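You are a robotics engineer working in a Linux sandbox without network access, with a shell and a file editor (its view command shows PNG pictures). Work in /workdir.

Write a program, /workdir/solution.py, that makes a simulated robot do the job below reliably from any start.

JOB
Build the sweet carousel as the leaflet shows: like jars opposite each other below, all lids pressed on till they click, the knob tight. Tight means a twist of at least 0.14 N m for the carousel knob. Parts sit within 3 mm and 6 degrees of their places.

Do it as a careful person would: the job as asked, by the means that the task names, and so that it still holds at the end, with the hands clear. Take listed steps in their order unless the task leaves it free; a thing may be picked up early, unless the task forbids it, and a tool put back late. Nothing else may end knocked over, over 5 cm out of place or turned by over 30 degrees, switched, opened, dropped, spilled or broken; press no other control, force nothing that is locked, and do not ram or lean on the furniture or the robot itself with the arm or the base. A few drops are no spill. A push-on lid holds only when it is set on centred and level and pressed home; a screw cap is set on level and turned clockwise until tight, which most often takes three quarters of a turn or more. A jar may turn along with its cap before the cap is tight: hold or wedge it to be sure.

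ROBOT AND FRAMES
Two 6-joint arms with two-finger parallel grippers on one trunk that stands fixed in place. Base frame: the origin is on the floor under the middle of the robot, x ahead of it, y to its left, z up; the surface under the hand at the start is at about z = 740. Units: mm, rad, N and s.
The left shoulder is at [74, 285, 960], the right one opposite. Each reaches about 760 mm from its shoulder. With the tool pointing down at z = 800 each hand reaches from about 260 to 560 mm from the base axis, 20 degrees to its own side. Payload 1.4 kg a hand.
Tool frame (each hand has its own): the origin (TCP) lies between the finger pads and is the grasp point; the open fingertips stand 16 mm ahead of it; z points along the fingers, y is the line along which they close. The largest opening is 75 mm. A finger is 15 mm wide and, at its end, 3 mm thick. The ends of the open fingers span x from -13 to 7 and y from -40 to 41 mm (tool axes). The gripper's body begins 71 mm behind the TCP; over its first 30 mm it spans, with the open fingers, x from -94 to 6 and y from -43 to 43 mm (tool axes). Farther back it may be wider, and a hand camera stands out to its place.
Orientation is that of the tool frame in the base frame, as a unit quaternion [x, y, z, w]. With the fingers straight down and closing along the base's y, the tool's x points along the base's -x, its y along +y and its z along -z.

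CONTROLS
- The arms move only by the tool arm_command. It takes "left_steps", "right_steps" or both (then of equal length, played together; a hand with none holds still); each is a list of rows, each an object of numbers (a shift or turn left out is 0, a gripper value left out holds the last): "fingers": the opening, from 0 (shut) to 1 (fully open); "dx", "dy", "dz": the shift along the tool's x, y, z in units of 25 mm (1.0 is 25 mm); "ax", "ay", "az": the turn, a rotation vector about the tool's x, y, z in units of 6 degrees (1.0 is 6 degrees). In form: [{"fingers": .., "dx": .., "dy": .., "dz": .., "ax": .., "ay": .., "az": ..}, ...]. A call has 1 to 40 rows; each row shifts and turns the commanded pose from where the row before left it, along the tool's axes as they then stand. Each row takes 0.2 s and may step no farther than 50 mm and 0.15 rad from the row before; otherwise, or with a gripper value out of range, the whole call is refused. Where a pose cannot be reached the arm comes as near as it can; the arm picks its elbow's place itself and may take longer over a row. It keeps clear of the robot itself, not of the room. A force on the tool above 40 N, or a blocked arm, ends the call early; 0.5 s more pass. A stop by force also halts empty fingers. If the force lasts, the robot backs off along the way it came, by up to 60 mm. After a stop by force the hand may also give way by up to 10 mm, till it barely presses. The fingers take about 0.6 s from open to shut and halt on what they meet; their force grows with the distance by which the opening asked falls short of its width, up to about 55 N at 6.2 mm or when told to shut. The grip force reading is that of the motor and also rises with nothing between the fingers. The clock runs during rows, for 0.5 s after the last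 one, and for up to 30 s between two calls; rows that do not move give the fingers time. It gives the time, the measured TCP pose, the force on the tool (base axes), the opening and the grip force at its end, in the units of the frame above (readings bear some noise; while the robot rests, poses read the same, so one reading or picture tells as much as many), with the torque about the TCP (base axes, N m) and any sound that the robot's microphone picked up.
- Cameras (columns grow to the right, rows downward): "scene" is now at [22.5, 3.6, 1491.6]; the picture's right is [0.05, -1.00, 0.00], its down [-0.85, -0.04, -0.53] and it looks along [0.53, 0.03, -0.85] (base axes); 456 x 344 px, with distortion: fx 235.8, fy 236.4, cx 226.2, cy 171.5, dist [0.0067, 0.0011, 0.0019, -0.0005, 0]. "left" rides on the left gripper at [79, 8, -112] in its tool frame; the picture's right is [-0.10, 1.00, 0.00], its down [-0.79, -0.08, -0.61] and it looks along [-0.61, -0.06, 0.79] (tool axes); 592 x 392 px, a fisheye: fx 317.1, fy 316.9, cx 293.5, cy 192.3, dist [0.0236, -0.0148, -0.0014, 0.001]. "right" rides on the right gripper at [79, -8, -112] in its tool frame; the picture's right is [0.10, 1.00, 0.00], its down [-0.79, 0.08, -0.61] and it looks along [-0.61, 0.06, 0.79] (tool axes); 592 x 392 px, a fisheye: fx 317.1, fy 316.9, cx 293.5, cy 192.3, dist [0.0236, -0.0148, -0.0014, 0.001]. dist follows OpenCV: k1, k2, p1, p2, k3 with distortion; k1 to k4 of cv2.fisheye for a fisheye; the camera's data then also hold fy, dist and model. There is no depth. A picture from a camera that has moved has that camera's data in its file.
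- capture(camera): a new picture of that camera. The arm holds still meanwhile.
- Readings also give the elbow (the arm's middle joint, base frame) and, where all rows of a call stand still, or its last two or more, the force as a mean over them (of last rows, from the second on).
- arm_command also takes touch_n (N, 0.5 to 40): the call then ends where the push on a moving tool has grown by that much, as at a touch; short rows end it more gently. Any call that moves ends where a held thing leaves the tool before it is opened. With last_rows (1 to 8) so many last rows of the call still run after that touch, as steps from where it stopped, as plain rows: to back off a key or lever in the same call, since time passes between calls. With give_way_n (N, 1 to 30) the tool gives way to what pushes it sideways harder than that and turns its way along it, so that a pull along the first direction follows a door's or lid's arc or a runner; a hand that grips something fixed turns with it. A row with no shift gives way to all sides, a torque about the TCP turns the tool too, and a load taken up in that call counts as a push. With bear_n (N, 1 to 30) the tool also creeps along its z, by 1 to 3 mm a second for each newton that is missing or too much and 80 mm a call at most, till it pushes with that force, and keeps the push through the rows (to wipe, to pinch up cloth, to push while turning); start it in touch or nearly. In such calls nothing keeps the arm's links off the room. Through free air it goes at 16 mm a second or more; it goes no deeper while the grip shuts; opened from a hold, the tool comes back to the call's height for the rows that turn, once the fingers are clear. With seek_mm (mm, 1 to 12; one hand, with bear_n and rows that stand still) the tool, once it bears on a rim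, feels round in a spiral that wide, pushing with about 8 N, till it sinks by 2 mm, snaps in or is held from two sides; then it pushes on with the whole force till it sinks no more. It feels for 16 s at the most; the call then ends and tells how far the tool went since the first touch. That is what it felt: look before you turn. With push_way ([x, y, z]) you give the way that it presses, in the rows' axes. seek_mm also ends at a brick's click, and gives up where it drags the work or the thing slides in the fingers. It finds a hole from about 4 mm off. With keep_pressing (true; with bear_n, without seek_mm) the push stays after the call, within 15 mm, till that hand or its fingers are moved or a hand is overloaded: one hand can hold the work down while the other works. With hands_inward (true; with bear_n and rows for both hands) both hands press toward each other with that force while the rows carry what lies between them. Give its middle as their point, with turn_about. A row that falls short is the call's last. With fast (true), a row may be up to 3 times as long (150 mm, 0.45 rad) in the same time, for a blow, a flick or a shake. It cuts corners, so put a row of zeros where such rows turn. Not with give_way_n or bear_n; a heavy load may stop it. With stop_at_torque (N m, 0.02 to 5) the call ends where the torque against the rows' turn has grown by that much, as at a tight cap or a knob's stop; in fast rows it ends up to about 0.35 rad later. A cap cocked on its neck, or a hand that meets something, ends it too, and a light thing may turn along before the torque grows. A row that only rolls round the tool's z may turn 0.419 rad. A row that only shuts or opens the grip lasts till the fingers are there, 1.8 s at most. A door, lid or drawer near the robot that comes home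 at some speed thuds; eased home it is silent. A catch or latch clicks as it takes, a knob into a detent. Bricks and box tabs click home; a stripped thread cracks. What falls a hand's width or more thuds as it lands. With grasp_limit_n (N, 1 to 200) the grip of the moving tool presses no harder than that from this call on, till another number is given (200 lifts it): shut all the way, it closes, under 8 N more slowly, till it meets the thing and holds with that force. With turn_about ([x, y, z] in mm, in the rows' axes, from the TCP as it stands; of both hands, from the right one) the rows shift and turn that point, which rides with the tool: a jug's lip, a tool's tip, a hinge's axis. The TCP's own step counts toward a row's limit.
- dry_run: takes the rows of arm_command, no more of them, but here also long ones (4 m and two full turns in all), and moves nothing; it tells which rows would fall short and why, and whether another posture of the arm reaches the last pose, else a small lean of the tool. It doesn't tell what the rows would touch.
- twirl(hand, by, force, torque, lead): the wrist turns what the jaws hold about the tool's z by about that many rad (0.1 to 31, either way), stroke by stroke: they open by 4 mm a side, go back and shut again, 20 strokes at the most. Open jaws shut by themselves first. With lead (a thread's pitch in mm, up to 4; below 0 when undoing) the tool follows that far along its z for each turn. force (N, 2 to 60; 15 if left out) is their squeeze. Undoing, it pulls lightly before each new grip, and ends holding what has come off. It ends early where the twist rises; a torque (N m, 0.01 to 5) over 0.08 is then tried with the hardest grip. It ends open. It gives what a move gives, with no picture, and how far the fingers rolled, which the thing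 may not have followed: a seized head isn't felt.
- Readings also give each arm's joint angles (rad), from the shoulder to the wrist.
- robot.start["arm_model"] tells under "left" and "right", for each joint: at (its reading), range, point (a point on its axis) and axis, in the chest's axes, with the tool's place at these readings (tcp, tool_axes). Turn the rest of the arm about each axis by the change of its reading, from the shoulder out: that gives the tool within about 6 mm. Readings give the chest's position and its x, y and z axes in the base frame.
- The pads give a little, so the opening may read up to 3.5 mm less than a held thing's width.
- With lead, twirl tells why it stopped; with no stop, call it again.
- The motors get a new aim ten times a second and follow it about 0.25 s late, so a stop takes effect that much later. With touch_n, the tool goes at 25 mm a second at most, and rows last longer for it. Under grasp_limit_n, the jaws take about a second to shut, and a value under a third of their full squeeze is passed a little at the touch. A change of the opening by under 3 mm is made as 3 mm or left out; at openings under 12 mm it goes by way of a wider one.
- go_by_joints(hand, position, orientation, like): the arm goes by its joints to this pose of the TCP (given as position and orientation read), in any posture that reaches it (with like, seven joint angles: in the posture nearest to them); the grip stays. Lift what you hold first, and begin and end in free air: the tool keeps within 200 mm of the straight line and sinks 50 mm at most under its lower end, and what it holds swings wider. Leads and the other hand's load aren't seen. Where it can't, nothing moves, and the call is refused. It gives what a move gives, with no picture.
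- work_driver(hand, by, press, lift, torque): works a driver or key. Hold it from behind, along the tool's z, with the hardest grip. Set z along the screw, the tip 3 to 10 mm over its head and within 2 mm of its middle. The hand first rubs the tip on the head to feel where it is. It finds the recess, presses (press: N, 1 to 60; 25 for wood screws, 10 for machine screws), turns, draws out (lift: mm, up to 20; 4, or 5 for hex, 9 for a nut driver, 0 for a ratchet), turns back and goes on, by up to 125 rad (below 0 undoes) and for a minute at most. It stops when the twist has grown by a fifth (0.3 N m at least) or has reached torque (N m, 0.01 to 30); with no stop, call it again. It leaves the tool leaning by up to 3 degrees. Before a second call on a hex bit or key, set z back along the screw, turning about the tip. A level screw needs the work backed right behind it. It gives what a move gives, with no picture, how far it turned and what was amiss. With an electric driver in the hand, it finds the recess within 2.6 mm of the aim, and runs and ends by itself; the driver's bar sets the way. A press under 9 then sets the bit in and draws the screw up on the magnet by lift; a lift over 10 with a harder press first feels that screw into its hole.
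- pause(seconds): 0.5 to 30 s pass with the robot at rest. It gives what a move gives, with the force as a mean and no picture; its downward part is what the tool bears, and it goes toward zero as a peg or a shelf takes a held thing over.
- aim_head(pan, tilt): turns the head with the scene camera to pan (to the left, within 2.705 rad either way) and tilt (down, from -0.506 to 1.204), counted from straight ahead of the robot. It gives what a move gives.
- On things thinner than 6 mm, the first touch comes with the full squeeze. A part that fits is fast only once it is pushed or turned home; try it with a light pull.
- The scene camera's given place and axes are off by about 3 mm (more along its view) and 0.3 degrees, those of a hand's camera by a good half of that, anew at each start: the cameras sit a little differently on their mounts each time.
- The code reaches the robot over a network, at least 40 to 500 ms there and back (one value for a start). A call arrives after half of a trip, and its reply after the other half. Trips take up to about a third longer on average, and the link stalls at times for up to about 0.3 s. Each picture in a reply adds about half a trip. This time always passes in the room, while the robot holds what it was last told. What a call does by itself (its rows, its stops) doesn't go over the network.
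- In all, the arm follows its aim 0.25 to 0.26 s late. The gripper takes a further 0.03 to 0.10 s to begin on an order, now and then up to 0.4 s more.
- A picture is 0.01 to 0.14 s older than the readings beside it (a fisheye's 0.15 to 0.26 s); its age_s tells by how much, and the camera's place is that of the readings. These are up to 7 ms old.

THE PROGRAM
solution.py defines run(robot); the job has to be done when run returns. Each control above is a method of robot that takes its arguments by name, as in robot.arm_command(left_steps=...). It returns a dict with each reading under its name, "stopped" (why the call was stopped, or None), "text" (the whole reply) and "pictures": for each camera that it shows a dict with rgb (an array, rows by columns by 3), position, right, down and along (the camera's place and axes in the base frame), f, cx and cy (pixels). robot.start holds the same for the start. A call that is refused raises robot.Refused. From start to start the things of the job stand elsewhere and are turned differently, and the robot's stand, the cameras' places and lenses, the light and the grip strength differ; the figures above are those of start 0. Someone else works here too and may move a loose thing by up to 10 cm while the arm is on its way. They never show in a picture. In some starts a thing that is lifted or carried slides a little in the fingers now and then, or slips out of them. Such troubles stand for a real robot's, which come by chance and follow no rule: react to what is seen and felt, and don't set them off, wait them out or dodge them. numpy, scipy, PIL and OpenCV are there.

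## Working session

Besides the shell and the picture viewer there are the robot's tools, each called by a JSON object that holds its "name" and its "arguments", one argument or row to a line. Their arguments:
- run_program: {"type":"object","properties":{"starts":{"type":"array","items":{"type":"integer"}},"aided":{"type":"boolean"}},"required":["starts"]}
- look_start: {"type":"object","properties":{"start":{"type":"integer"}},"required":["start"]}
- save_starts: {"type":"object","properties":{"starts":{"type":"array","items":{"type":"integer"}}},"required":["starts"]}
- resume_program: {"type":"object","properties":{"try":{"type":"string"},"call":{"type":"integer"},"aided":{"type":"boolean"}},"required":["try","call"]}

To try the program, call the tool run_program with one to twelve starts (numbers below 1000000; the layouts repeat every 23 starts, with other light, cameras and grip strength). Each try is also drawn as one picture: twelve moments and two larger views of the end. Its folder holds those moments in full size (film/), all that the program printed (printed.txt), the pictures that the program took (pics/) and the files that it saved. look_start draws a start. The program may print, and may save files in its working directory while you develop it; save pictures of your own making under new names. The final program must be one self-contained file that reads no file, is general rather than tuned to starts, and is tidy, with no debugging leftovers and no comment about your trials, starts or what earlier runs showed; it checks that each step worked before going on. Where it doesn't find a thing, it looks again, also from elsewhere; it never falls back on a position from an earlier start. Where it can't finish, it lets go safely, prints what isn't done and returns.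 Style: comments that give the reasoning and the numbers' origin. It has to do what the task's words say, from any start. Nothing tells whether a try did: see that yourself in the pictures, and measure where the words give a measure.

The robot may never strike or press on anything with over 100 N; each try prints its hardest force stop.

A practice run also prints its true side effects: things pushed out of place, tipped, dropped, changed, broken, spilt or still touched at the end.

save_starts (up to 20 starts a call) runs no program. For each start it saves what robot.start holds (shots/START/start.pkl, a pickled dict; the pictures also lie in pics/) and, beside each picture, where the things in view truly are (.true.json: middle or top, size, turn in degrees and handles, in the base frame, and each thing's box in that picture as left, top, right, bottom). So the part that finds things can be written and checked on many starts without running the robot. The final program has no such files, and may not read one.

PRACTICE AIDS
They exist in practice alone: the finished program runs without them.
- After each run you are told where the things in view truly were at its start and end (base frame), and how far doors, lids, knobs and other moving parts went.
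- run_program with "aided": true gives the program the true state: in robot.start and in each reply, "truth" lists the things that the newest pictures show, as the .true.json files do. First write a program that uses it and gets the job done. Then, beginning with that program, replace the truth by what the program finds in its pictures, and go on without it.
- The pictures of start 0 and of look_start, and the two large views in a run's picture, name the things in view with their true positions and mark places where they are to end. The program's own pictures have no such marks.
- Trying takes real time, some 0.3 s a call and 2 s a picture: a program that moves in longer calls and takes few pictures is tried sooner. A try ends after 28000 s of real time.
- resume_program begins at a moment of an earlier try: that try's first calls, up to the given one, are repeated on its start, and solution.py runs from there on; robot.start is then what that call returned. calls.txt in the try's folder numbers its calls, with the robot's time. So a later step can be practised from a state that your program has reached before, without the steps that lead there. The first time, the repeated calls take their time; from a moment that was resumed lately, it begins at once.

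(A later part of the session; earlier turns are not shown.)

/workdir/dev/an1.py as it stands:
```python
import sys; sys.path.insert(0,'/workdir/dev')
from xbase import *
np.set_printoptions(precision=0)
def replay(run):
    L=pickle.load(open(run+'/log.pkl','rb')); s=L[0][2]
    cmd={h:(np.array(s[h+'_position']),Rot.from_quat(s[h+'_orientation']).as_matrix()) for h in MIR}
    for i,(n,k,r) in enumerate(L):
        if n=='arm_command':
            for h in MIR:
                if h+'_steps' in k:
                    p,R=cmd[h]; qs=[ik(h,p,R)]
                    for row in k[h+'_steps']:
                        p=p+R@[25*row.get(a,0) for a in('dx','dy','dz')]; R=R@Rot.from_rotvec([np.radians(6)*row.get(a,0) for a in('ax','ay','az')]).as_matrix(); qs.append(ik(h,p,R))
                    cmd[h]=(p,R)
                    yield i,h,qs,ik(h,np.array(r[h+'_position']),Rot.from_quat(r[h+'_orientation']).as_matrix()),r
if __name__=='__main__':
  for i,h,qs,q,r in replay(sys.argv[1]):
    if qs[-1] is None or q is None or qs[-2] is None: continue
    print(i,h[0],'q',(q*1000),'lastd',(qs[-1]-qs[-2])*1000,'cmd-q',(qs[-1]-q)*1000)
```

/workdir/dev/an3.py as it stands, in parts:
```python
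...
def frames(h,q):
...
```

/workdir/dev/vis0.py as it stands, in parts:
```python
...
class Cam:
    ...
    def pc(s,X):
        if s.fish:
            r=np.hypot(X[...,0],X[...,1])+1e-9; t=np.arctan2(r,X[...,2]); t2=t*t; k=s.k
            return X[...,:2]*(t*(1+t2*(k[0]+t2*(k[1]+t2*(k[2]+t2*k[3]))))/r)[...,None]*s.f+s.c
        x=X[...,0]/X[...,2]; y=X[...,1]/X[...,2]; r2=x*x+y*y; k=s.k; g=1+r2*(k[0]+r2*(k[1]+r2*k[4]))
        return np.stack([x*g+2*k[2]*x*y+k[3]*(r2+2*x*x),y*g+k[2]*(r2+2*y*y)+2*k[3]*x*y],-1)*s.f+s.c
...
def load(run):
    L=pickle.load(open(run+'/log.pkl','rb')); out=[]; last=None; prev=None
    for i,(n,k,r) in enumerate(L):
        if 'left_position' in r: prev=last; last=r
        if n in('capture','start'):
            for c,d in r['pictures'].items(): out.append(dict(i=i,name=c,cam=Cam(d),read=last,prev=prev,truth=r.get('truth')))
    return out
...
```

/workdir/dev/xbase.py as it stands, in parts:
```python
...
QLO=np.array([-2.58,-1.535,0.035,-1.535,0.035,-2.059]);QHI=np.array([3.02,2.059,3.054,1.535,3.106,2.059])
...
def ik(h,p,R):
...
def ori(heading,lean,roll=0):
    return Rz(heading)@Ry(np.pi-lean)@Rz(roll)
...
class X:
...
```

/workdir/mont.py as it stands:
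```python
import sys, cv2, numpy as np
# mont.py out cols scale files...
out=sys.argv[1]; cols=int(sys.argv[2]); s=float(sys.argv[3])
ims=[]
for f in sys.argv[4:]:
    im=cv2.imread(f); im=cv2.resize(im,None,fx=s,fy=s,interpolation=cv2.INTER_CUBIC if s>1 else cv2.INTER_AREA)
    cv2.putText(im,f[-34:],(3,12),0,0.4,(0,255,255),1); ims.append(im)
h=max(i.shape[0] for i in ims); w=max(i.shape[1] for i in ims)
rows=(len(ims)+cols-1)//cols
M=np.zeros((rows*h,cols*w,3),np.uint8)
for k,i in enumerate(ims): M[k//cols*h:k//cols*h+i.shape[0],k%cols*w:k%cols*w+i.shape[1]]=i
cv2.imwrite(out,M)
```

```bash
cd /workdir; cut -c1-230 runs/007_start0/printed.txt | head -90
```

```text
1 go left t 3.4 p [479.3 331.1 962.2] err [-0.7  1.1  2.2] [0.35 0.12 0.37] F [-1.0, 0.5, 1.0] w 75.0 0.0 None []
0.2 cmd [ 2.  6. -6.  3.  3.  3.] q [ 1.  1. -6. 11.  9.  1.] e [ 2.  5.  0. -8. -6.  2.] [  2.   5.   3. -10.  -4.   3.] [-1.8, -0.6, -0.7] 4.5
0.4 cmd [  5.  12. -12.   6.   6.   6.] q [ 5.  1. -6.  8. 10.  1.] e [ 0. 11. -6. -2. -4.  5.] [ 0. 12. -6. -2. -5.  4.] [-2.4, -0.2, -0.9] 5.7
0.6 cmd [  7.  18. -18.   9.   9.   9.] q [  3.  13. -15.  13.   7.   3.] e [ 4.  5. -3. -4.  2.  6.] [ 5.  5. -3. -2.  2.  5.] [-2.7, -0.1, -1.2] 6.9
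0.8 cmd [ 10.  24. -24.  12.  12.  12.] q [  7.  18. -16.  13.  10.   5.] e [ 3.  6. -8. -1.  2.  7.] [ 4.  6. -6. -2.  1.  7.] [-0.9, 0.3, 1.1] 8.1
1 cmd [ 12.  30. -30.  15.  15.  15.] q [  8.  16. -18.  13.  10.   7.] e [  4.  14. -12.   2.   5.   8.] [  5.  13. -13.   3.   5.  10.] [-2.7, -0.4, -0.3] 9.2
1.1 cmd [ 13.  33. -33.  17.  16.  16.] q [ 10.  20. -16.  13.  10.   7.] e [  3.  13. -17.   3.   6.   9.] [  3.  14. -15.   4.   5.   9.] [-1.3, -0.6, -0.2] 10.4
1.2 cmd [ 14.  36. -36.  18.  18.  18.] q [ 10.  30. -32.  18.  12.  14.] e [ 5.  6. -4. -0.  6.  4.] [ 4.  5. -4. -2.  6.  4.] [-3.9, 0.7, -2.0] 11.6
1.25 cmd [ 15.  38. -38.  19.  19.  19.] q [ 14.  32. -36.  20.  14.  14.] e [ 1.  6. -1. -2.  5.  4.] [ 2.  5. -1. -1.  6.  5.] [-3.4, 0.5, -0.9] 12.8
1.0 cmd [ 12.  30. -30.  15.  15.  15.] q [ 12.  32. -36.  20.  14.  14.] e [ 0. -2.  6. -5.  1.  1.] [ 0. -1.  5. -3.  3.  2.] [0.4, 1.4, 0.7] 14.0
0.6 cmd [  7.  18. -18.   9.   9.   9.] q [  8.  29. -25.  13.   9.   8.] e [ -1. -11.   7.  -4.  -0.   1.] [ -0. -11.   8.  -4.  -0.   1.] [3.2, 0.4, 1.7] 15.2
0.3 cmd [ 4.  9. -9.  5.  4.  4.] q [  7.  25. -22.  13.  10.   8.] e [ -3. -16.  13.  -9.  -6.  -4.] [ -3. -15.  12.  -8.  -4.  -3.] [2.9, 0.0, 0.4] 16.4
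0 cmd [0. 0. 0. 0. 0. 0.] q [  5.  11. -10.   8.   5.   3.] e [ -5. -11.  10.  -8.  -5.  -3.] [ -5. -10.   8.  -5.  -5.  -2.] [2.1, 0.1, 1.0] 17.6
-0.2 cmd [-2. -6.  6. -3. -3. -3.] q [  1.  11. -10.   8.   3.   0.] e [ -3. -17.  16. -11.  -6.  -3.] [ -3. -17.  15.  -9.  -6.  -2.] [2.1, 0.5, -0.2] 18.7
-0.4 cmd [ -5. -12.  12.  -6.  -6.  -6.] q [-0.  6. -8.  8.  3. -2.] e [ -5. -18.  20. -14.  -9.  -4.] [ -3. -17.  20. -13. -10.  -5.] [2.9, -0.4, 0.5] 19.9
-0.5 cmd [ -6. -15.  15.  -8.  -8.  -7.] q [-0.  2. -3.  6.  2. -4.] e [ -6. -17.  18. -14. -10.  -4.] [ -5. -16.  18. -15. -10.  -3.] [2.4, -0.2, 0.3] 21.1
-0.6 cmd [ -7. -18.  18.  -9.  -9.  -9.] q [-0.  1. -3.  6.  2. -4.] e [ -7. -19.  21. -15. -11.  -5.] [ -6. -19.  22. -18. -12.  -5.] [2.6, 0.0, 0.3] 22.3
-0.65 cmd [ -8. -20.  20. -10. -10. -10.] q [-2.  1. -3.  6.  0. -7.] e [ -6. -20.  23. -16. -10.  -3.] [ -4. -21.  22. -18.  -8.  -2.] [2.7, -0.1, -0.2] 23.5
0.5 cmd [  6.  15. -15.   8.   8.   8.] q [ 3.  6. -6.  4.  5. -2.] e [ 3.  9. -9.  3.  2.  9.] [ 3.  9. -8.  3.  3.  9.] [-3.0, -0.5, -1.7] 24.7
0.6 cmd [  7.  18. -18.   9.   9.   9.] q [  8.  11. -13.   8.  10.   7.] e [-1.  7. -5.  1. -1.  2.] [-0.  7. -5.  1. -3.  2.] [-3.3, -0.1, -1.4] 25.9
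-0.8 cmd [-10. -24.  24. -12. -12. -12.] q [ -7.  -8.  11.  -3. -11.  -6.] e [ -2. -16.  13.  -9.  -1.  -6.] [ -2. -16.  12.  -7.  -3.  -7.] [3.9, -1.0, 1.2] 27.3
-0.9 cmd [-11. -27.  27. -14. -14. -13.] q [ -9. -13.  18.  -6. -14. -11.] e [ -2. -14.   9.  -8.   0.  -3.] [ -2. -13.  10.  -8.  -2.  -2.] [2.4, -0.5, -0.3] 28.5
1.0 cmd [ 12.  30. -30.  15.  15.  15.] q [  8.  20. -18.   6.  10.  10.] e [  4.  10. -12.   9.   5.   5.] [  4.  10. -12.   9.   6.   6.] [0.7, 0.1, -0.3] 29.9
1.0 cmd [ 12.  30. -30.  15.  15.  15.] q [ 10.  20. -18.   6.  10.  10.] e [  2.  10. -12.   9.   5.   5.] [  3.  10. -12.   9.   5.   5.] [-2.4, 1.1, -0.6] 31.1
pause [ 10.  22. -18.   6.  10.  10.]
26 go left t 37.4 p [385.6 328.  863.8] err [ 5.6 -2.   3.8] [-0.23 -1.34 -0.03] F [0.8, -0.5, 0.4] w 75.0 0.0 None []
0.2 cmd [ 2.  6. -6.  3.  3.  3.] q [ 5.  5. -8. -2. -2.  6.] e [-2.  1.  2.  5.  5. -3.] [-2. -0.  4.  5.  6. -2.] [-1.2, 0.4, -0.5] 38.5
0.4 cmd [  5.  12. -12.   6.   6.   6.] q [ 7.  5. -8. -2. -2.  6.] e [-2.  7. -4.  8.  8.  0.] [-1.  5. -2.  8.  9. -1.] [-2.0, -0.3, 0.0] 39.7
0.6 cmd [  7.  18. -18.   9.   9.   9.] q [  7.  19. -20.  10.   2.   6.] e [ 0. -1.  2. -1.  7.  3.] [0. 0. 1. 0. 8. 2.] [-1.9, -0.4, -0.2] 40.9
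0.8 cmd [ 10.  24. -24.  12.  12.  12.] q [  9.  19. -22.  10.   0.   6.] e [ 1.  5. -2.  2. 12.  6.] [ 2.  4. -3.  2. 11.  7.] [-2.3, -0.4, -0.6] 42.1
1 cmd [ 12.  30. -30.  15.  15.  15.] q [  9.  28. -29.  14.   7.  12.] e [ 3.  2. -1.  1.  8.  3.] [ 5.  3. -2.  2.  9.  5.] [-2.2, 0.1, -1.1] 43.3
1.1 cmd [ 13.  33. -33.  16.  16.  16.] q [  9.  28. -29.  14.   7.  12.] e [ 4.  5. -4.  2.  9.  5.] [ 5.  7. -6.  5. 11.  5.] [-1.5, -0.8, -0.7] 44.5
1.2 cmd [ 14.  36. -36.  18.  18.  18.] q [ 10.  31. -31.  14.   7.  12.] e [ 5.  5. -5.  4. 11.  6.] [ 5.  5. -6.  6. 12.  6.] [-1.9, 0.3, -0.8] 45.7
1.25 cmd [ 15.  38. -38.  19.  19.  19.] q [ 10.  31. -31.  14.   7.  12.] e [ 5.  6. -6.  5. 11.  7.] [ 5.  7. -7.  6. 12.  6.] [-1.9, 0.1, -0.3] 46.9
1.0 cmd [ 12.  30. -30.  15.  15.  15.] q [  9.  31. -33.  17.   7.  12.] e [ 3. -1.  3. -2.  8.  3.] [ 3. -0.  1. -3.  8.  3.] [-1.4, -0.4, 0.3] 48.1
0.6 cmd [  7.  18. -18.   9.   9.   9.] q [  7.  29. -27.  12.   5.  10.] e [  0. -11.   9.  -3.   4.  -1.] [  1. -10.   8.  -1.   3.  -1.] [4.3, 0.1, -0.6] 49.4
0.3 cmd [ 4.  9. -9.  4.  4.  5.] q [  5.  28. -24.  14.   5.  10.] e [ -1. -19.  15. -10.  -1.  -5.] [ -2. -18.  14.  -7.  -1.  -6.] [3.2, -0.1, -0.2] 50.5
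0 cmd [0. 0. 0. 0. 0. 0.] q [  7.  12. -12.   7.   5.   3.] e [ -7. -12.  12.  -7.  -5.  -3.] [ -6. -14.  11.  -6.  -4.  -3.] [3.8, -0.2, -1.0] 51.6
-0.2 cmd [-2. -6.  6. -3. -3. -3.] q [ 3.  8. -8.  7.  3.  1.] e [ -5. -14.  14. -10.  -6.  -4.] [ -6. -14.  13. -10.  -9.  -4.] [2.4, -0.1, -0.8] 52.9
-0.4 cmd [ -5. -12.  12.  -6.  -6.  -6.] q [-2.  1.  2.  0. -2. -1.] e [ -3. -13.  10.  -6.  -4.  -5.] [ -2. -13.   9.  -3.  -4.  -6.] [3.3, 0.8, 0.6] 54.0
-0.5 cmd [ -6. -15.  15.  -7.  -8.  -7.] q [-2.  0.  2.  0. -2. -1.] e [ -4. -15.  13.  -8.  -6.  -6.] [ -4. -16.  12.  -7.  -5.  -7.] [1.7, 0.0, -0.3] 55.3
-0.6 cmd [ -7. -18.  18.  -9.  -9.  -9.] q [-3. -7.  8.  0. -2. -2.] e [ -4. -11.  10.  -9.  -7.  -7.] [ -2. -11.  11.  -8.  -6.  -6.] [2.5, 0.7, 0.0] 56.4
-0.65 cmd [ -8. -19.  19. -10. -10. -10.] q [-3. -7.  8.  0. -2. -2.] e [ -5. -13.  12. -10.  -8.  -7.] [ -2. -13.  13.  -9.  -6.  -7.] [1.9, 0.6, -0.7] 57.6
0.5 cmd [  6.  15. -15.   7.   8.   7.] q [ 5.  7. -8.  5.  7.  5.] e [ 1.  8. -7.  2.  0.  3.] [ 0.  7. -6.  3. -1.  3.] [-2.3, 0.3, -0.4] 58.8
0.6 cmd [  7.  18. -18.   9.   9.   9.] q [ 5.  7. -8.  5.  7.  5.] e [  2.  11. -10.   4.   2.   4.] [ 1. 10. -9.  4.  1.  4.] [-2.0, 0.2, -0.9] 59.9
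-0.8 cmd [-10. -24.  24. -12. -12. -12.] q [ -3. -11.  13.  -5.  -5.  -7.] e [ -6. -13.  11.  -7.  -7.  -5.] [ -6. -14.   9.  -5.  -8.  -3.] [2.6, -0.3, -0.7] 61.1
-0.9 cmd [-11. -27.  27. -13. -14. -13.] q [ -3. -14.  18.  -7.  -5.  -7.] e [ -8. -13.   9.  -7.  -9.  -6.] [ -7. -14.   9.  -6.  -9.  -4.] [2.2, -1.1, -0.3] 62.3
1.0 cmd [ 12.  30. -30.  15.  15.  15.] q [  9.  22. -24.  14.  10.  10.] e [ 3.  8. -6.  1.  5.  5.] [ 4.  7. -6.  3.  3.  5.] [-2.7, 0.5, -1.0] 63.7
1.0 cmd [ 12.  30. -30.  15.  15.  15.] q [  9.  22. -24.  14.  10.  10.] e [ 3.  8. -6.  1.  5.  5.] [ 3.  6. -6.  3.  3.  4.] [-2.7, 1.0, -0.4] 64.9
pause [  9.  22. -24.  14.  10.  10.]
51 go left t 70.8 p [330.6 380.3 800.1] err [0.6 0.3 0.1] [0.08 0.55 0.14] F [1.8, -0.4, -0.8] w 0.0 41.7 None []
52 go left t 73.2 p [331.7 381.2 763.4] err [1.7 1.2 3.4] [ 0.44 -0.43  0.14] F [-0.6, -1.0, 3.3] w 0.0 42.3 None []
   e [-4. 15.  2. -9. -6. -3.] [-0.01, 0.05, 0.0]
53 go left t 75.1 p [330.7 380.  759.6] err [ 0.7  0.  14.6] [ 0.11 -0.54  0.03] F [-14.8, -1.9, 33.3] w 0.0 41.8 None []
   e [ -2.  84.   1. -75.  -3.  -3.] [-0.06, 0.39, 0.0]
54 go left t 76.4 p [330.1 380.  762.8] err [ 0.1  0.  32.8] [-0.14 -0.54  0.08] F [-4.1, -0.6, 9.4] w 0.0 0.1 stopped in row 2 (left hand): the force on the tool passed its limit at 57 N (the readings are from after the stop); th
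   e [-3.  2. -1. -0. -2. -2.] [0.01, 0.13, -0.01]
55 go left t 77.9 p [327.7 379.3 763.2] err [-2.3 -0.7 53.2] [-0.14 -0.11  0.08] F [-2.3, -0.8, 6.6] w 0.0 0.1 stopped in row 3 (left hand): the force on the tool passed its limit at 49 N (the readings are from after the stop); th
   e [-2.  1.  1. -2. -1. -2.] [0.0, 0.14, 0.0]
56 go left t 79.4 p [325.4 378.4 763.2] err [-4.6 -1.6 73.2] [-0.25 -0.    0.04] F [-2.4, -0.4, 7.2] w 0.0 0.0 stopped in row 3 (left hand): the force on the tool passed its limit at 54 N (the readings are from after the stop); th
   e [-2.  0.  1. -2. -1. -1.] [0.0, 0.14, -0.02]
57 go left t 81.0 p [323.1 377.4 763.2] err [-6.9 -2.6 93.2] [-0.44  0.22 -0.14] F [-2.9, -0.9, 7.1] w 0.0 0.0 stopped in row 3 (left hand): the force on the tool passed its limit at 52 N (the readings are from after the stop); th
   e [-2.  2. -0.  1. -2. -4.] [0.01, 0.14, 0.02]
58 go left t 82.4 p [319.4 376.2 763. ] err [-10.6  -3.8  63. ] [-0.76  0.47  0.12] F [-2.3, -0.2, 5.0] w 0.0 0.1 stopped in row 3 (left hand): the force on the tool passed its limit at 56 N (the readings are from after the stop);
   e [-4.  2.  2. -2. -3. -4.] [-0.06, 0.09, 0.02]
59 go left t 84.2 p [320.8 376.4 762.1] err [-9.2 -3.6  2.1] [-0.43  1.2   0.21] F [-12.5, -2.3, 24.5] w 0.0 0.0 None ['stops so far: 5, the hardest at 57 N']
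   e [ -2.  36. -17. -41.  -2.  -4.] [0.01, 0.24, -0.03]
60 go left t 85.6 p [318.4 375.8 763. ] err [-11.6  -4.2  43. ] [-0.76  1.67  0.1 ] F [-1.5, 1.1, 3.5] w 0.0 0.1 stopped in row 2 (left hand): the force on the tool changed by as much as was asked; the commanded pose now lies on t
61 go left t 87.2 p [318.4 375.8 763. ] err [0. 0. 0.] [0. 0. 0.] F [-2.2, 0.5, 4.9] w 0.0 0.0 None ['stops so far: 5, the hardest at 57 N']
62 go left t 88.7 p [318.4 375.8 763. ] err [0. 0. 0.] [0. 0. 0.] F [-1.3, -0.7, 4.8] w 0.0 0.1 None ['stops so far: 5, the hardest at 57 N']
63 go left t 90.5 p [317.1 374.5 798. ] err [-1.3 -1.3 -5. ] [0. 0. 0.] F [-0.7, -0.6, -2.2] w 0.0 0.1 None ['stops so far: 5, the hardest at 57 N']
64 go left t 92.1 p [322.9 376.7 770.1] err [4.5 0.9 2.1] [ 0.4  -1.16 -0.1 ] F [-0.5, -0.3, 1.9] w 0.0 0.0 None ['stops so far: 5, the hardest at 57 N']
65 go left t 96.1 p [322.1 374.3 762.3] err [ 3.7 -1.5 -5.7] [-0.03 -0.33  0.12] F [-8.2, -1.2, 15.9] w 0.0 0.1 None ['stops so far: 5, the hardest at 57 N']
66 go left t 97.8 p [322.1 374.3 762.3] err [ 3.7 -1.5 -5.7] [-0.03 -0.33  0.12] F [-7.6, -0.4, 16.3] w 0.0 0.0 None ['stops so far: 5, the hardest at 57 N']
67 go left t 99.5 p [323.7 372.7 795.5] err [  5.3  -3.1 -12.5] [-0.08 -0.22 -0.14] F [-1.0, 0.1, -0.7] w 0.0 0.0 None ['stops so far: 5, the hardest at 57 N']
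```

```bash
cd /workdir; cat > dev/an4.py <<'E'
import sys; sys.path.insert(0,'/workdir/dev')
from an1 import *
from an3 import frames
np.set_printoptions(precision=2)
for run in sys.argv[1:]:
  T=[];E=[]
  for i,h,qs,q,r in replay(run):
    if r['stopped']: break
    if qs[-1] is None or q is None: continue
    F=frames(h,q); tcp=F[6][0]
    tau=np.array([np.cross(tcp-F[j][0],r[h+'_force'])@F[j][2]/1000+np.array(r[h+'_moment'])@F[j][2] for j in range(6)])
    e=qs[-1]-q; T.append(tau);E.append(e)
    if abs(e).max()>.03: print(i,h,'e',e*1000,'tau',tau,'kp',-tau/e, r[h+'_force'])
  T=np.array(T);E=np.array(E)
  for j in range(6): print(run,j+1,np.polyfit(E[:,j],-T[:,j],1),np.corrcoef(E[:,j],T[:,j])[0,1].round(2))
E
python dev/an4.py runs/007_start0 runs/006_start0 runs/005_start0 | cut -c1-220
```

```text
53 left e [ -0.14  82.54  -0.63 -72.2    0.88  -1.47] tau [-0.67 -5.41  0.54  0.43 -0.11  0.11] kp [-4798.79    65.5    860.38     6.01   118.99    77.33] [-14.8, -1.9, 33.3]
runs/007_start0 1 [21.52  0.02] -0.32
runs/007_start0 2 [28.63  0.06] -0.55
runs/007_start0 3 [72.06 -0.27] -0.78
runs/007_start0 4 [-12.51  -0.06] 0.26
runs/007_start0 5 [-1.79  0.  ] 0.12
runs/007_start0 6 [ 3.52 -0.01] -0.41
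8 right e [ -7.68 -52.33 -25.14  35.15  10.12  12.53] tau [ 0.92  4.51  1.8   0.34 -0.23 -0.14] kp [120.36  86.19  71.49  -9.54  22.72  11.11] [4.2, 4.4, -9.7]
12 right e [ -9.5  -67.46 -15.95  23.65   1.86   9.43] tau [ 0.62  4.52  1.78 -0.14 -0.16 -0.14] kp [ 64.81  66.97 111.59   5.81  86.75  14.98] [5.0, 4.1, -13.9]
14 right e [ -9.07  32.2    6.05 -55.92   2.52  10.19] tau [ 0.81 -3.29 -0.43  0.05 -0.2  -0.04] kp [ 89.27 102.17  70.43   0.87  80.52   3.58] [-8.2, -2.6, 9.1]
runs/006_start0 1 [48.12 -0.1 ] -0.69
runs/006_start0 2 [67.57 -0.45] -0.94
runs/006_start0 3 [64.55 -0.14] -0.83
runs/006_start0 4 [-3.02 -0.23] 0.18
runs/006_start0 5 [12.98  0.03] -0.56
runs/006_start0 6 [4.43 0.01] -0.41
27 right e [  0.41 -12.11  38.44 -67.91   2.89   0.99] tau [ 0.2  -0.32 -0.69 -0.31 -0.13  0.09] kp [-493.    -26.4    17.85   -4.62   45.33  -90.18] [0.5, 1.5, 0.9]
29 right e [  0.41 -17.63  22.29 -35.08  10.2    6.14] tau [-0.05  0.39  1.31  0.88  0.04 -0.05] kp [134.04  22.13 -58.66  25.1   -3.64   8.89] [-3.1, -2.2, 0.0]
31 right e [  4.21 -20.27  26.3  -37.5    7.06   2.13] tau [ 0.14  0.5   1.43  0.93 -0.06 -0.02] kp [-32.99  24.84 -54.39  24.88   8.04   7.52] [-3.4, -2.4, -0.3]
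33 right e [  6.7  -31.93  40.16 -54.17   3.34  -3.72] tau [-0.26 -0.36 -1.42 -0.84  0.13  0.04] kp [ 38.98 -11.38  35.43 -15.52 -39.24  12.04] [3.4, 2.2, -0.1]
35 right e [  8.19 -18.47  22.89 -30.25  13.34   1.58] tau [-0.08  0.75  1.89  1.33  0.07  0.  ] kp [  9.69  40.54 -82.61  43.92  -5.48  -0.62] [-3.5, -4.2, -0.5]
37 right e [  1.7  -41.27  37.58 -48.13   1.07   4.76] tau [ 0.16  0.53  0.31  0.08 -0.04  0.01] kp [-91.85  12.79  -8.15   1.6   39.95  -2.95] [0.1, 0.5, -1.3]
39 right e [ -3.15  -8.77  32.5  -44.91  -3.09   3.15] tau [ 0.74 -0.66 -0.99 -0.48 -0.22  0.03] kp [235.52 -75.54  30.47 -10.6  -72.17 -10.37] [0.8, 2.3, 1.1]
43 right e [-20.04 -49.6   49.18 -29.81 -11.42 -18.21] tau [ 0.15 -0.2  -0.91 -0.62 -0.08  0.04] kp [  7.56  -4.01  18.4  -20.97  -6.73   2.25] [2.8, 0.7, 1.3]
45 right e [-17.9  -30.36  34.71  -6.98 -20.7   -9.6 ] tau [ 0.11  0.6   1.52  1.1   0.13 -0.21] kp [  6.02  19.79 -43.85 156.96   6.39 -21.78] [-5.4, 0.2, -2.7]
47 right e [-39.51 -28.32  55.68 -36.12 -34.51 -41.92] tau [ 0.05 -0.31 -0.77 -0.34 -0.06  0.04] kp [  1.17 -10.92  13.91  -9.43  -1.8    1.01] [1.4, -1.2, 1.9]
runs/005_start0 1 [ 4.48 -0.01] -0.19
runs/005_start0 2 [-1.89 -0.07] 0.07
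runs/005_start0 3 [17.88 -0.25] -0.3
runs/005_start0 4 [-4.36 -0.13] 0.12
runs/005_start0 5 [-1.44 -0.  ] 0.13
runs/005_start0 6 [0.75 0.  ] -0.13
```

```bash
cd /workdir; cat > dev/an5.py <<'E'
import sys,json,glob; sys.path.insert(0,'/workdir/dev')
from xbase import *
def ok(r,z,lean,dh=0):
    q=ik('right',[60+r,-300,z],ori(dh,np.radians(lean)))
    return q is not None and (q>QLO+.06).all() and (q<QHI-.06).all() and q[2]>.45
print('reach [min,max] by lean');
for z in(750,800,860,900,950,980,1030):
    print(z,' '.join('%d:%s'%(l,(lambda a:'%d-%d'%(a[0],a[-1]) if a else '-')([r for r in range(100,900,5) if ok(r,z,l)])) for l in(0,10,20,30,40,50,60,70)))
import pickle
for s in range(23):
    T=json.load(open(sorted(glob.glob(f'shots/{s}/pics/*scene.true.json'))[0]))
    T=T if isinstance(T,list) else T.get('things',T)
    f=[t for t in T if 'foot' in t['name']][0]['centre']
    d=lambda p,m:int(np.hypot(p[0]-60,p[1]+300*m))
    near=sorted((int(np.hypot(t['centre'][0]-f[0],t['centre'][1]-f[1])),t['name'][:5]) for t in T)[1:3]
    print(s,f[:2],'L',d(f,-1),'R',d(f,1),near,' '.join('%s:%d/%d'%(t['name'].split()[0][:2]+t['name'].split()[-1][:1],d(t['centre'],-1),d(t['centre'],1)) for t in T if 'foot' not in t['name'] and (min(d(t['centre'],-1),d(t['centre'],1))>540 or min(d(t['centre'],-1),d(t['centre'],1))<260)))
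E
python dev/an5.py
```

```text
reach [min,max] by lean
750 0:100-485 10:115-530 20:160-570 30:205-610 40:245-650 50:275-685 60:340-715 70:435-735
800 0:100-480 10:100-520 20:125-565 30:175-610 40:230-650 50:275-685 60:310-715 70:385-740
860 0:100-465 10:100-510 20:100-550 30:100-595 40:115-640 50:225-680 60:290-715 70:330-740
900 0:100-445 10:100-495 20:100-540 30:100-585 40:100-630 50:145-670 60:185-705 70:310-740
950 0:100-400 10:100-470 20:100-515 30:100-565 40:100-610 50:115-655 60:165-695 70:205-730
980 0:100-365 10:100-445 20:100-500 30:100-550 40:100-595 50:105-640 60:145-685 70:195-720
1030 0:- 10:140-375 20:105-460 30:100-515 40:100-565 50:105-615 60:125-665 70:160-705
0 [530.0, -7.0] L 561 R 553 [(147, 'grape'), (154, 'lemon')] grj:697/574
1 [455.0, 7.0] L 491 R 500 [(133, 'lemon'), (156, 'mint ')] smt:237/511 lal:561/249 lal:616/165
2 [398.0, 98.0] L 393 R 522 [(127, 'large'), (144, 'spind')] smt:217/607 mij:704/247 lal:567/202
3 [510.0, 93.0] L 495 R 597 [(137, 'large'), (143, 'mint ')] grj:693/558 lej:762/541 mij:592/541 sps:656/720
4 [493.0, 33.0] L 508 R 546 [(133, 'grape'), (149, 'spind')] grj:626/656 lal:480/236 lal:576/225 lal:645/217
5 [577.0, 131.0] L 543 R 673 [(133, 'mint '), (141, 'nylon')] lej:722/816 grj:732/614 grj:828/588 mij:590/588 sps:662/596
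6 [609.0, 93.0] L 586 R 675 [(137, 'lemon'), (166, 'spind')] nyw:573/844 lej:643/601 grj:729/602 lej:804/597 grj:886/604
7 [502.0, 162.0] L 463 R 639 [(141, 'spind'), (147, 'mint ')] smt:252/641 lal:559/569 lal:509/227
8 [496.0, 92.0] L 483 R 586 [(122, 'spind'), (139, 'lemon')] lej:587/544 lal:465/254 lal:257/467
9 [553.0, 153.0] L 514 R 669 [(158, 'lemon'), (182, 'mint ')] lej:611/611 grj:669/583 lal:657/253
10 [470.0, 50.0] L 480 R 539 [(126, 'grape'), (157, 'lemon')] mij:657/710 lal:567/203
11 [403.0, 474.0] L 384 R 846 [(123, 'spind'), (133, 'large')] lej:551/900 lej:595/854 grj:629/729 smt:246/820 mij:681/885 lal:252/735
12 [547.0, 164.0] L 505 R 672 [(141, 'spind'), (146, 'large')] lej:618/644 grj:550/557 grj:712/562 sps:640/785 lal:785/555
13 [495.0, 209.0] L 444 R 669 [(127, 'nylon'), (132, 'lemon')] lej:811/551 lal:649/551
14 [493.0, -15.0] L 535 R 518 [(139, 'large'), (146, 'spind')] lej:697/584 grj:762/560 lej:910/561 sps:601/664
15 [601.0, 144.0] L 563 R 699 [(129, 'lemon'), (130, 'large')] grj:605/558 lej:709/624 grj:730/572 lal:643/659
16 [522.0, 182.0] L 476 R 667 [(165, 'large'), (174, 'mint ')] grj:670/595 grj:719/549 mij:648/793 lal:548/566
17 [536.0, 136.0] L 503 R 645 [(124, 'large'), (150, 'mint ')] grj:645/604 lej:675/544 grj:750/552 sps:544/827
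18 [565.0, -8.0] L 591 R 583 [(135, 'spind'), (139, 'lemon')] lej:869/593 grj:966/576 sps:578/692 lal:812/609
19 [521.0, 181.0] L 476 R 666 [(115, 'spind'), (147, 'mint ')] lej:602/651 grj:655/590 lej:724/577 grj:804/545 sps:586/756 lal:586/257
20 [524.0, 93.0] L 508 R 608 [(130, 'nylon'), (138, 'spind')] lej:654/620 grj:727/603 lej:756/558 sps:550/742
21 [507.0, 82.0] L 497 R 587 [(123, 'mint '), (150, 'nylon')] grj:724/241 sps:210/675
22 [463.0, 184.0] L 419 R 629 [(124, 'spind'), (127, 'nylon')] lal:210/558 lal:614/248
```

```bash
cd /workdir; cat lay.py | head -30; ls v | head -40
```

```text
import json,cv2,numpy as np
M=np.full((4*300,6*320,3),255,np.uint8)
col={'carousel foot':(0,0,0),'nylon washer':(200,200,0),'large carousel tier':(0,0,255),'small carousel tier':(0,0,180),'lemon drop jar':(0,200,230),'grape drop jar':(200,0,160),'mint drop jar':(0,170,0),'spindle sleeve':(100,100,100),'large jar lid':(190,190,190)}
for s in range(23):
    T=json.load(open(f'shots/{s}/pics/000_scene.true.json'))['things']
    ox,oy=s%6*320,s//6*300
    P=lambda x,y:(int(ox+180-y*0.2),int(oy+260-x*0.2))
    cv2.putText(M,str(s),(ox+5,oy+20),0,0.6,(0,0,0),1)
    for sy in (300,-300):
        cv2.circle(M,P(60,sy),3,(255,0,0),-1); cv2.ellipse(M,P(60,sy),(int(600*.2),)*2,0,180,360,(255,200,200),1)
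    for t in T: cv2.circle(M,P(*t['centre'][:2]),int(t['size'][0]*.1),col[t['name']],-1)
cv2.imwrite('v/b.png',M)
a.png
b.png
c.png
```

```bash
cd /workdir; python mont.py v/a.png 4 1.0 shots/{1,2,3,5,6,9,11,12,14,15,18,19}/pics/*scene.png
```

```text
(no output)
```

View /workdir/v/a.png

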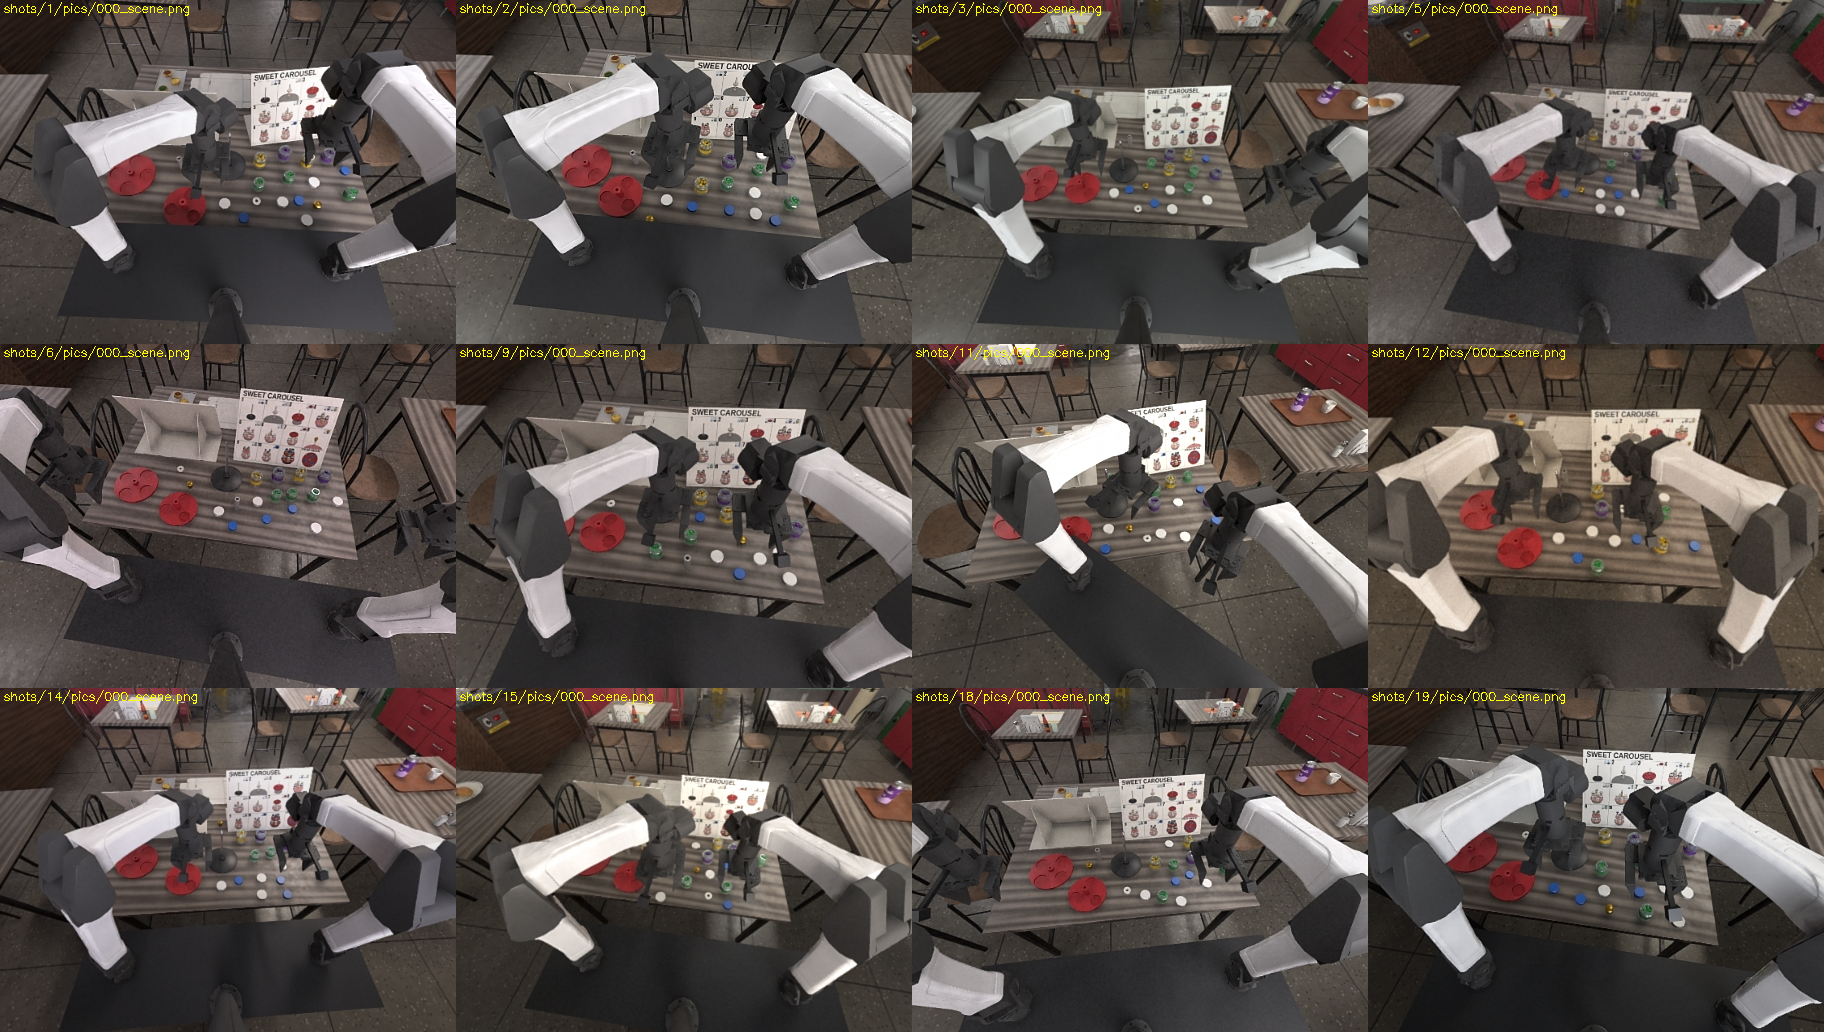

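```bash
cd /workdir; ls runs/005_start0/pics/*.png | sed 's/.*\///' | tr '\n' ' '; ls runs/006_start0/pics/*.png | sed 's/.*\///' | tr '\n' ' '; python - <<'E'
import sys; sys.path.insert(0,'dev')
from ba import *
V,OBJ,S=pickle.load(open('/tmp/ba0.pkl','rb'))
for k in S: print(k,{q:round(float(x),2) for q,x in S[k].items()})
ims=[]
for v in V:
    f=[OBJ[j] for j in v['objs'] if OBJ[j]['k']=='ft']
    if not f: continue
    P=np.array([*f[0]['x'][:2],950.]); X=(P-v['p'])@v['R']; uv=v['cam'].pc(X); d=np.linalg.norm(X)
    if X[2]>0 and 30<uv[0]<560 and 30<uv[1]<360 and d<330: print(v['i'],v['name'],uv,d,(v['p']-P).round())
E
```

```text
000_left.png 000_right.png 000_scene.png 005_scene.png 007_right.png 009_right.png 012_right.png 014_right.png 017_right.png 019_right.png 022_right.png 025_right.png 028_right.png 030_right.png 033_right.png 035_right.png 038_right.png 040_right.png 043_right.png 045_right.png 048_right.png 050_right.png 053_right.png 055_right.png 058_right.png 062_left.png 064_left.png 067_left.png 069_left.png 072_left.png 074_left.png 077_left.png 079_left.png 081_left.png 084_left.png 086_left.png 089_left.png 091_left.png 094_left.png 000_left.png 000_right.png 000_scene.png 004_right.png 006_right.png 009_right.png 011_right.png 012_scene.png 015_right.png 018_right.png 023_right.png 026_right.png 028_right.png 031_right.png 033_right.png 035_right.png 039_left.png 041_left.png 044_left.png 046_left.png 048_left.png 051_left.png 052_scene.png wl {'r': 21.34, 'h': 15.0, 'rc': 21.89, 'hc': 13.77}
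bl {'r': 18.57, 'h': 14.39}
wa {'r': 15.9, 'h': 8.0, 'rh': 5.42, 'rc': 16.14}
lt {'r': 97.56, 'h': 9.89, 'rhub': 13.0, 'rh': 5.0, 'R': 64.01, 'rp': 28.23, 'hp': 9.28, 'top': 30.0}
st {'r': 81.79, 'h': 9.98, 'rhub': 13.0, 'rh': 5.23, 'R': 53.06, 'rp': 24.21, 'hp': 9.44, 'top': 60.0}
sl {'r': 11.04, 'h': 75.0, 'rh': 5.3}
kn {'r': 13.34, 'z0': 17.53, 'z1': 29.04, 'rs': 8.5}
lj {'r': 26.97, 'z0': 21.68, 'z1': 40.71}
mj {'r': 23.03, 'z0': 17.42, 'z1': 32.68}
ft {'r': 73.95, 'h': 8.38}
40 right [305.36 352.96] 234.90493423431138 [-172. -129.  -94.]
42 right [442.8  353.65] 243.08282984358635 [-155. -184.   32.]
67 left [302.02 331.42] 246.89176113038314 [-202.  142.   11.]
69 left [278.79 170.65] 225.68095808170466 [-170.  125.   80.]
71 left [268.51 110.72] 188.6420788827065 [-129.  100.   95.]
73 left [268.38 103.55] 173.84654421456426 [-134.  101.   47.]
```

```bash
cd /workdir; python - <<'E'
import cv2,numpy as np
f=['runs/005_start0/pics/079_left.png','runs/005_start0/pics/084_left.png','runs/005_start0/pics/086_left.png','runs/005_start0/pics/089_left.png','runs/006_start0/pics/006_right.png','runs/005_start0/pics/067_left.png']
ims=[cv2.imread(x)[::-1,::-1] for x in f]
cv2.imwrite('v/a.png',np.vstack([np.hstack(ims[i:i+3]) for i in(0,3)]))
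E
```

```text
(no output)
```

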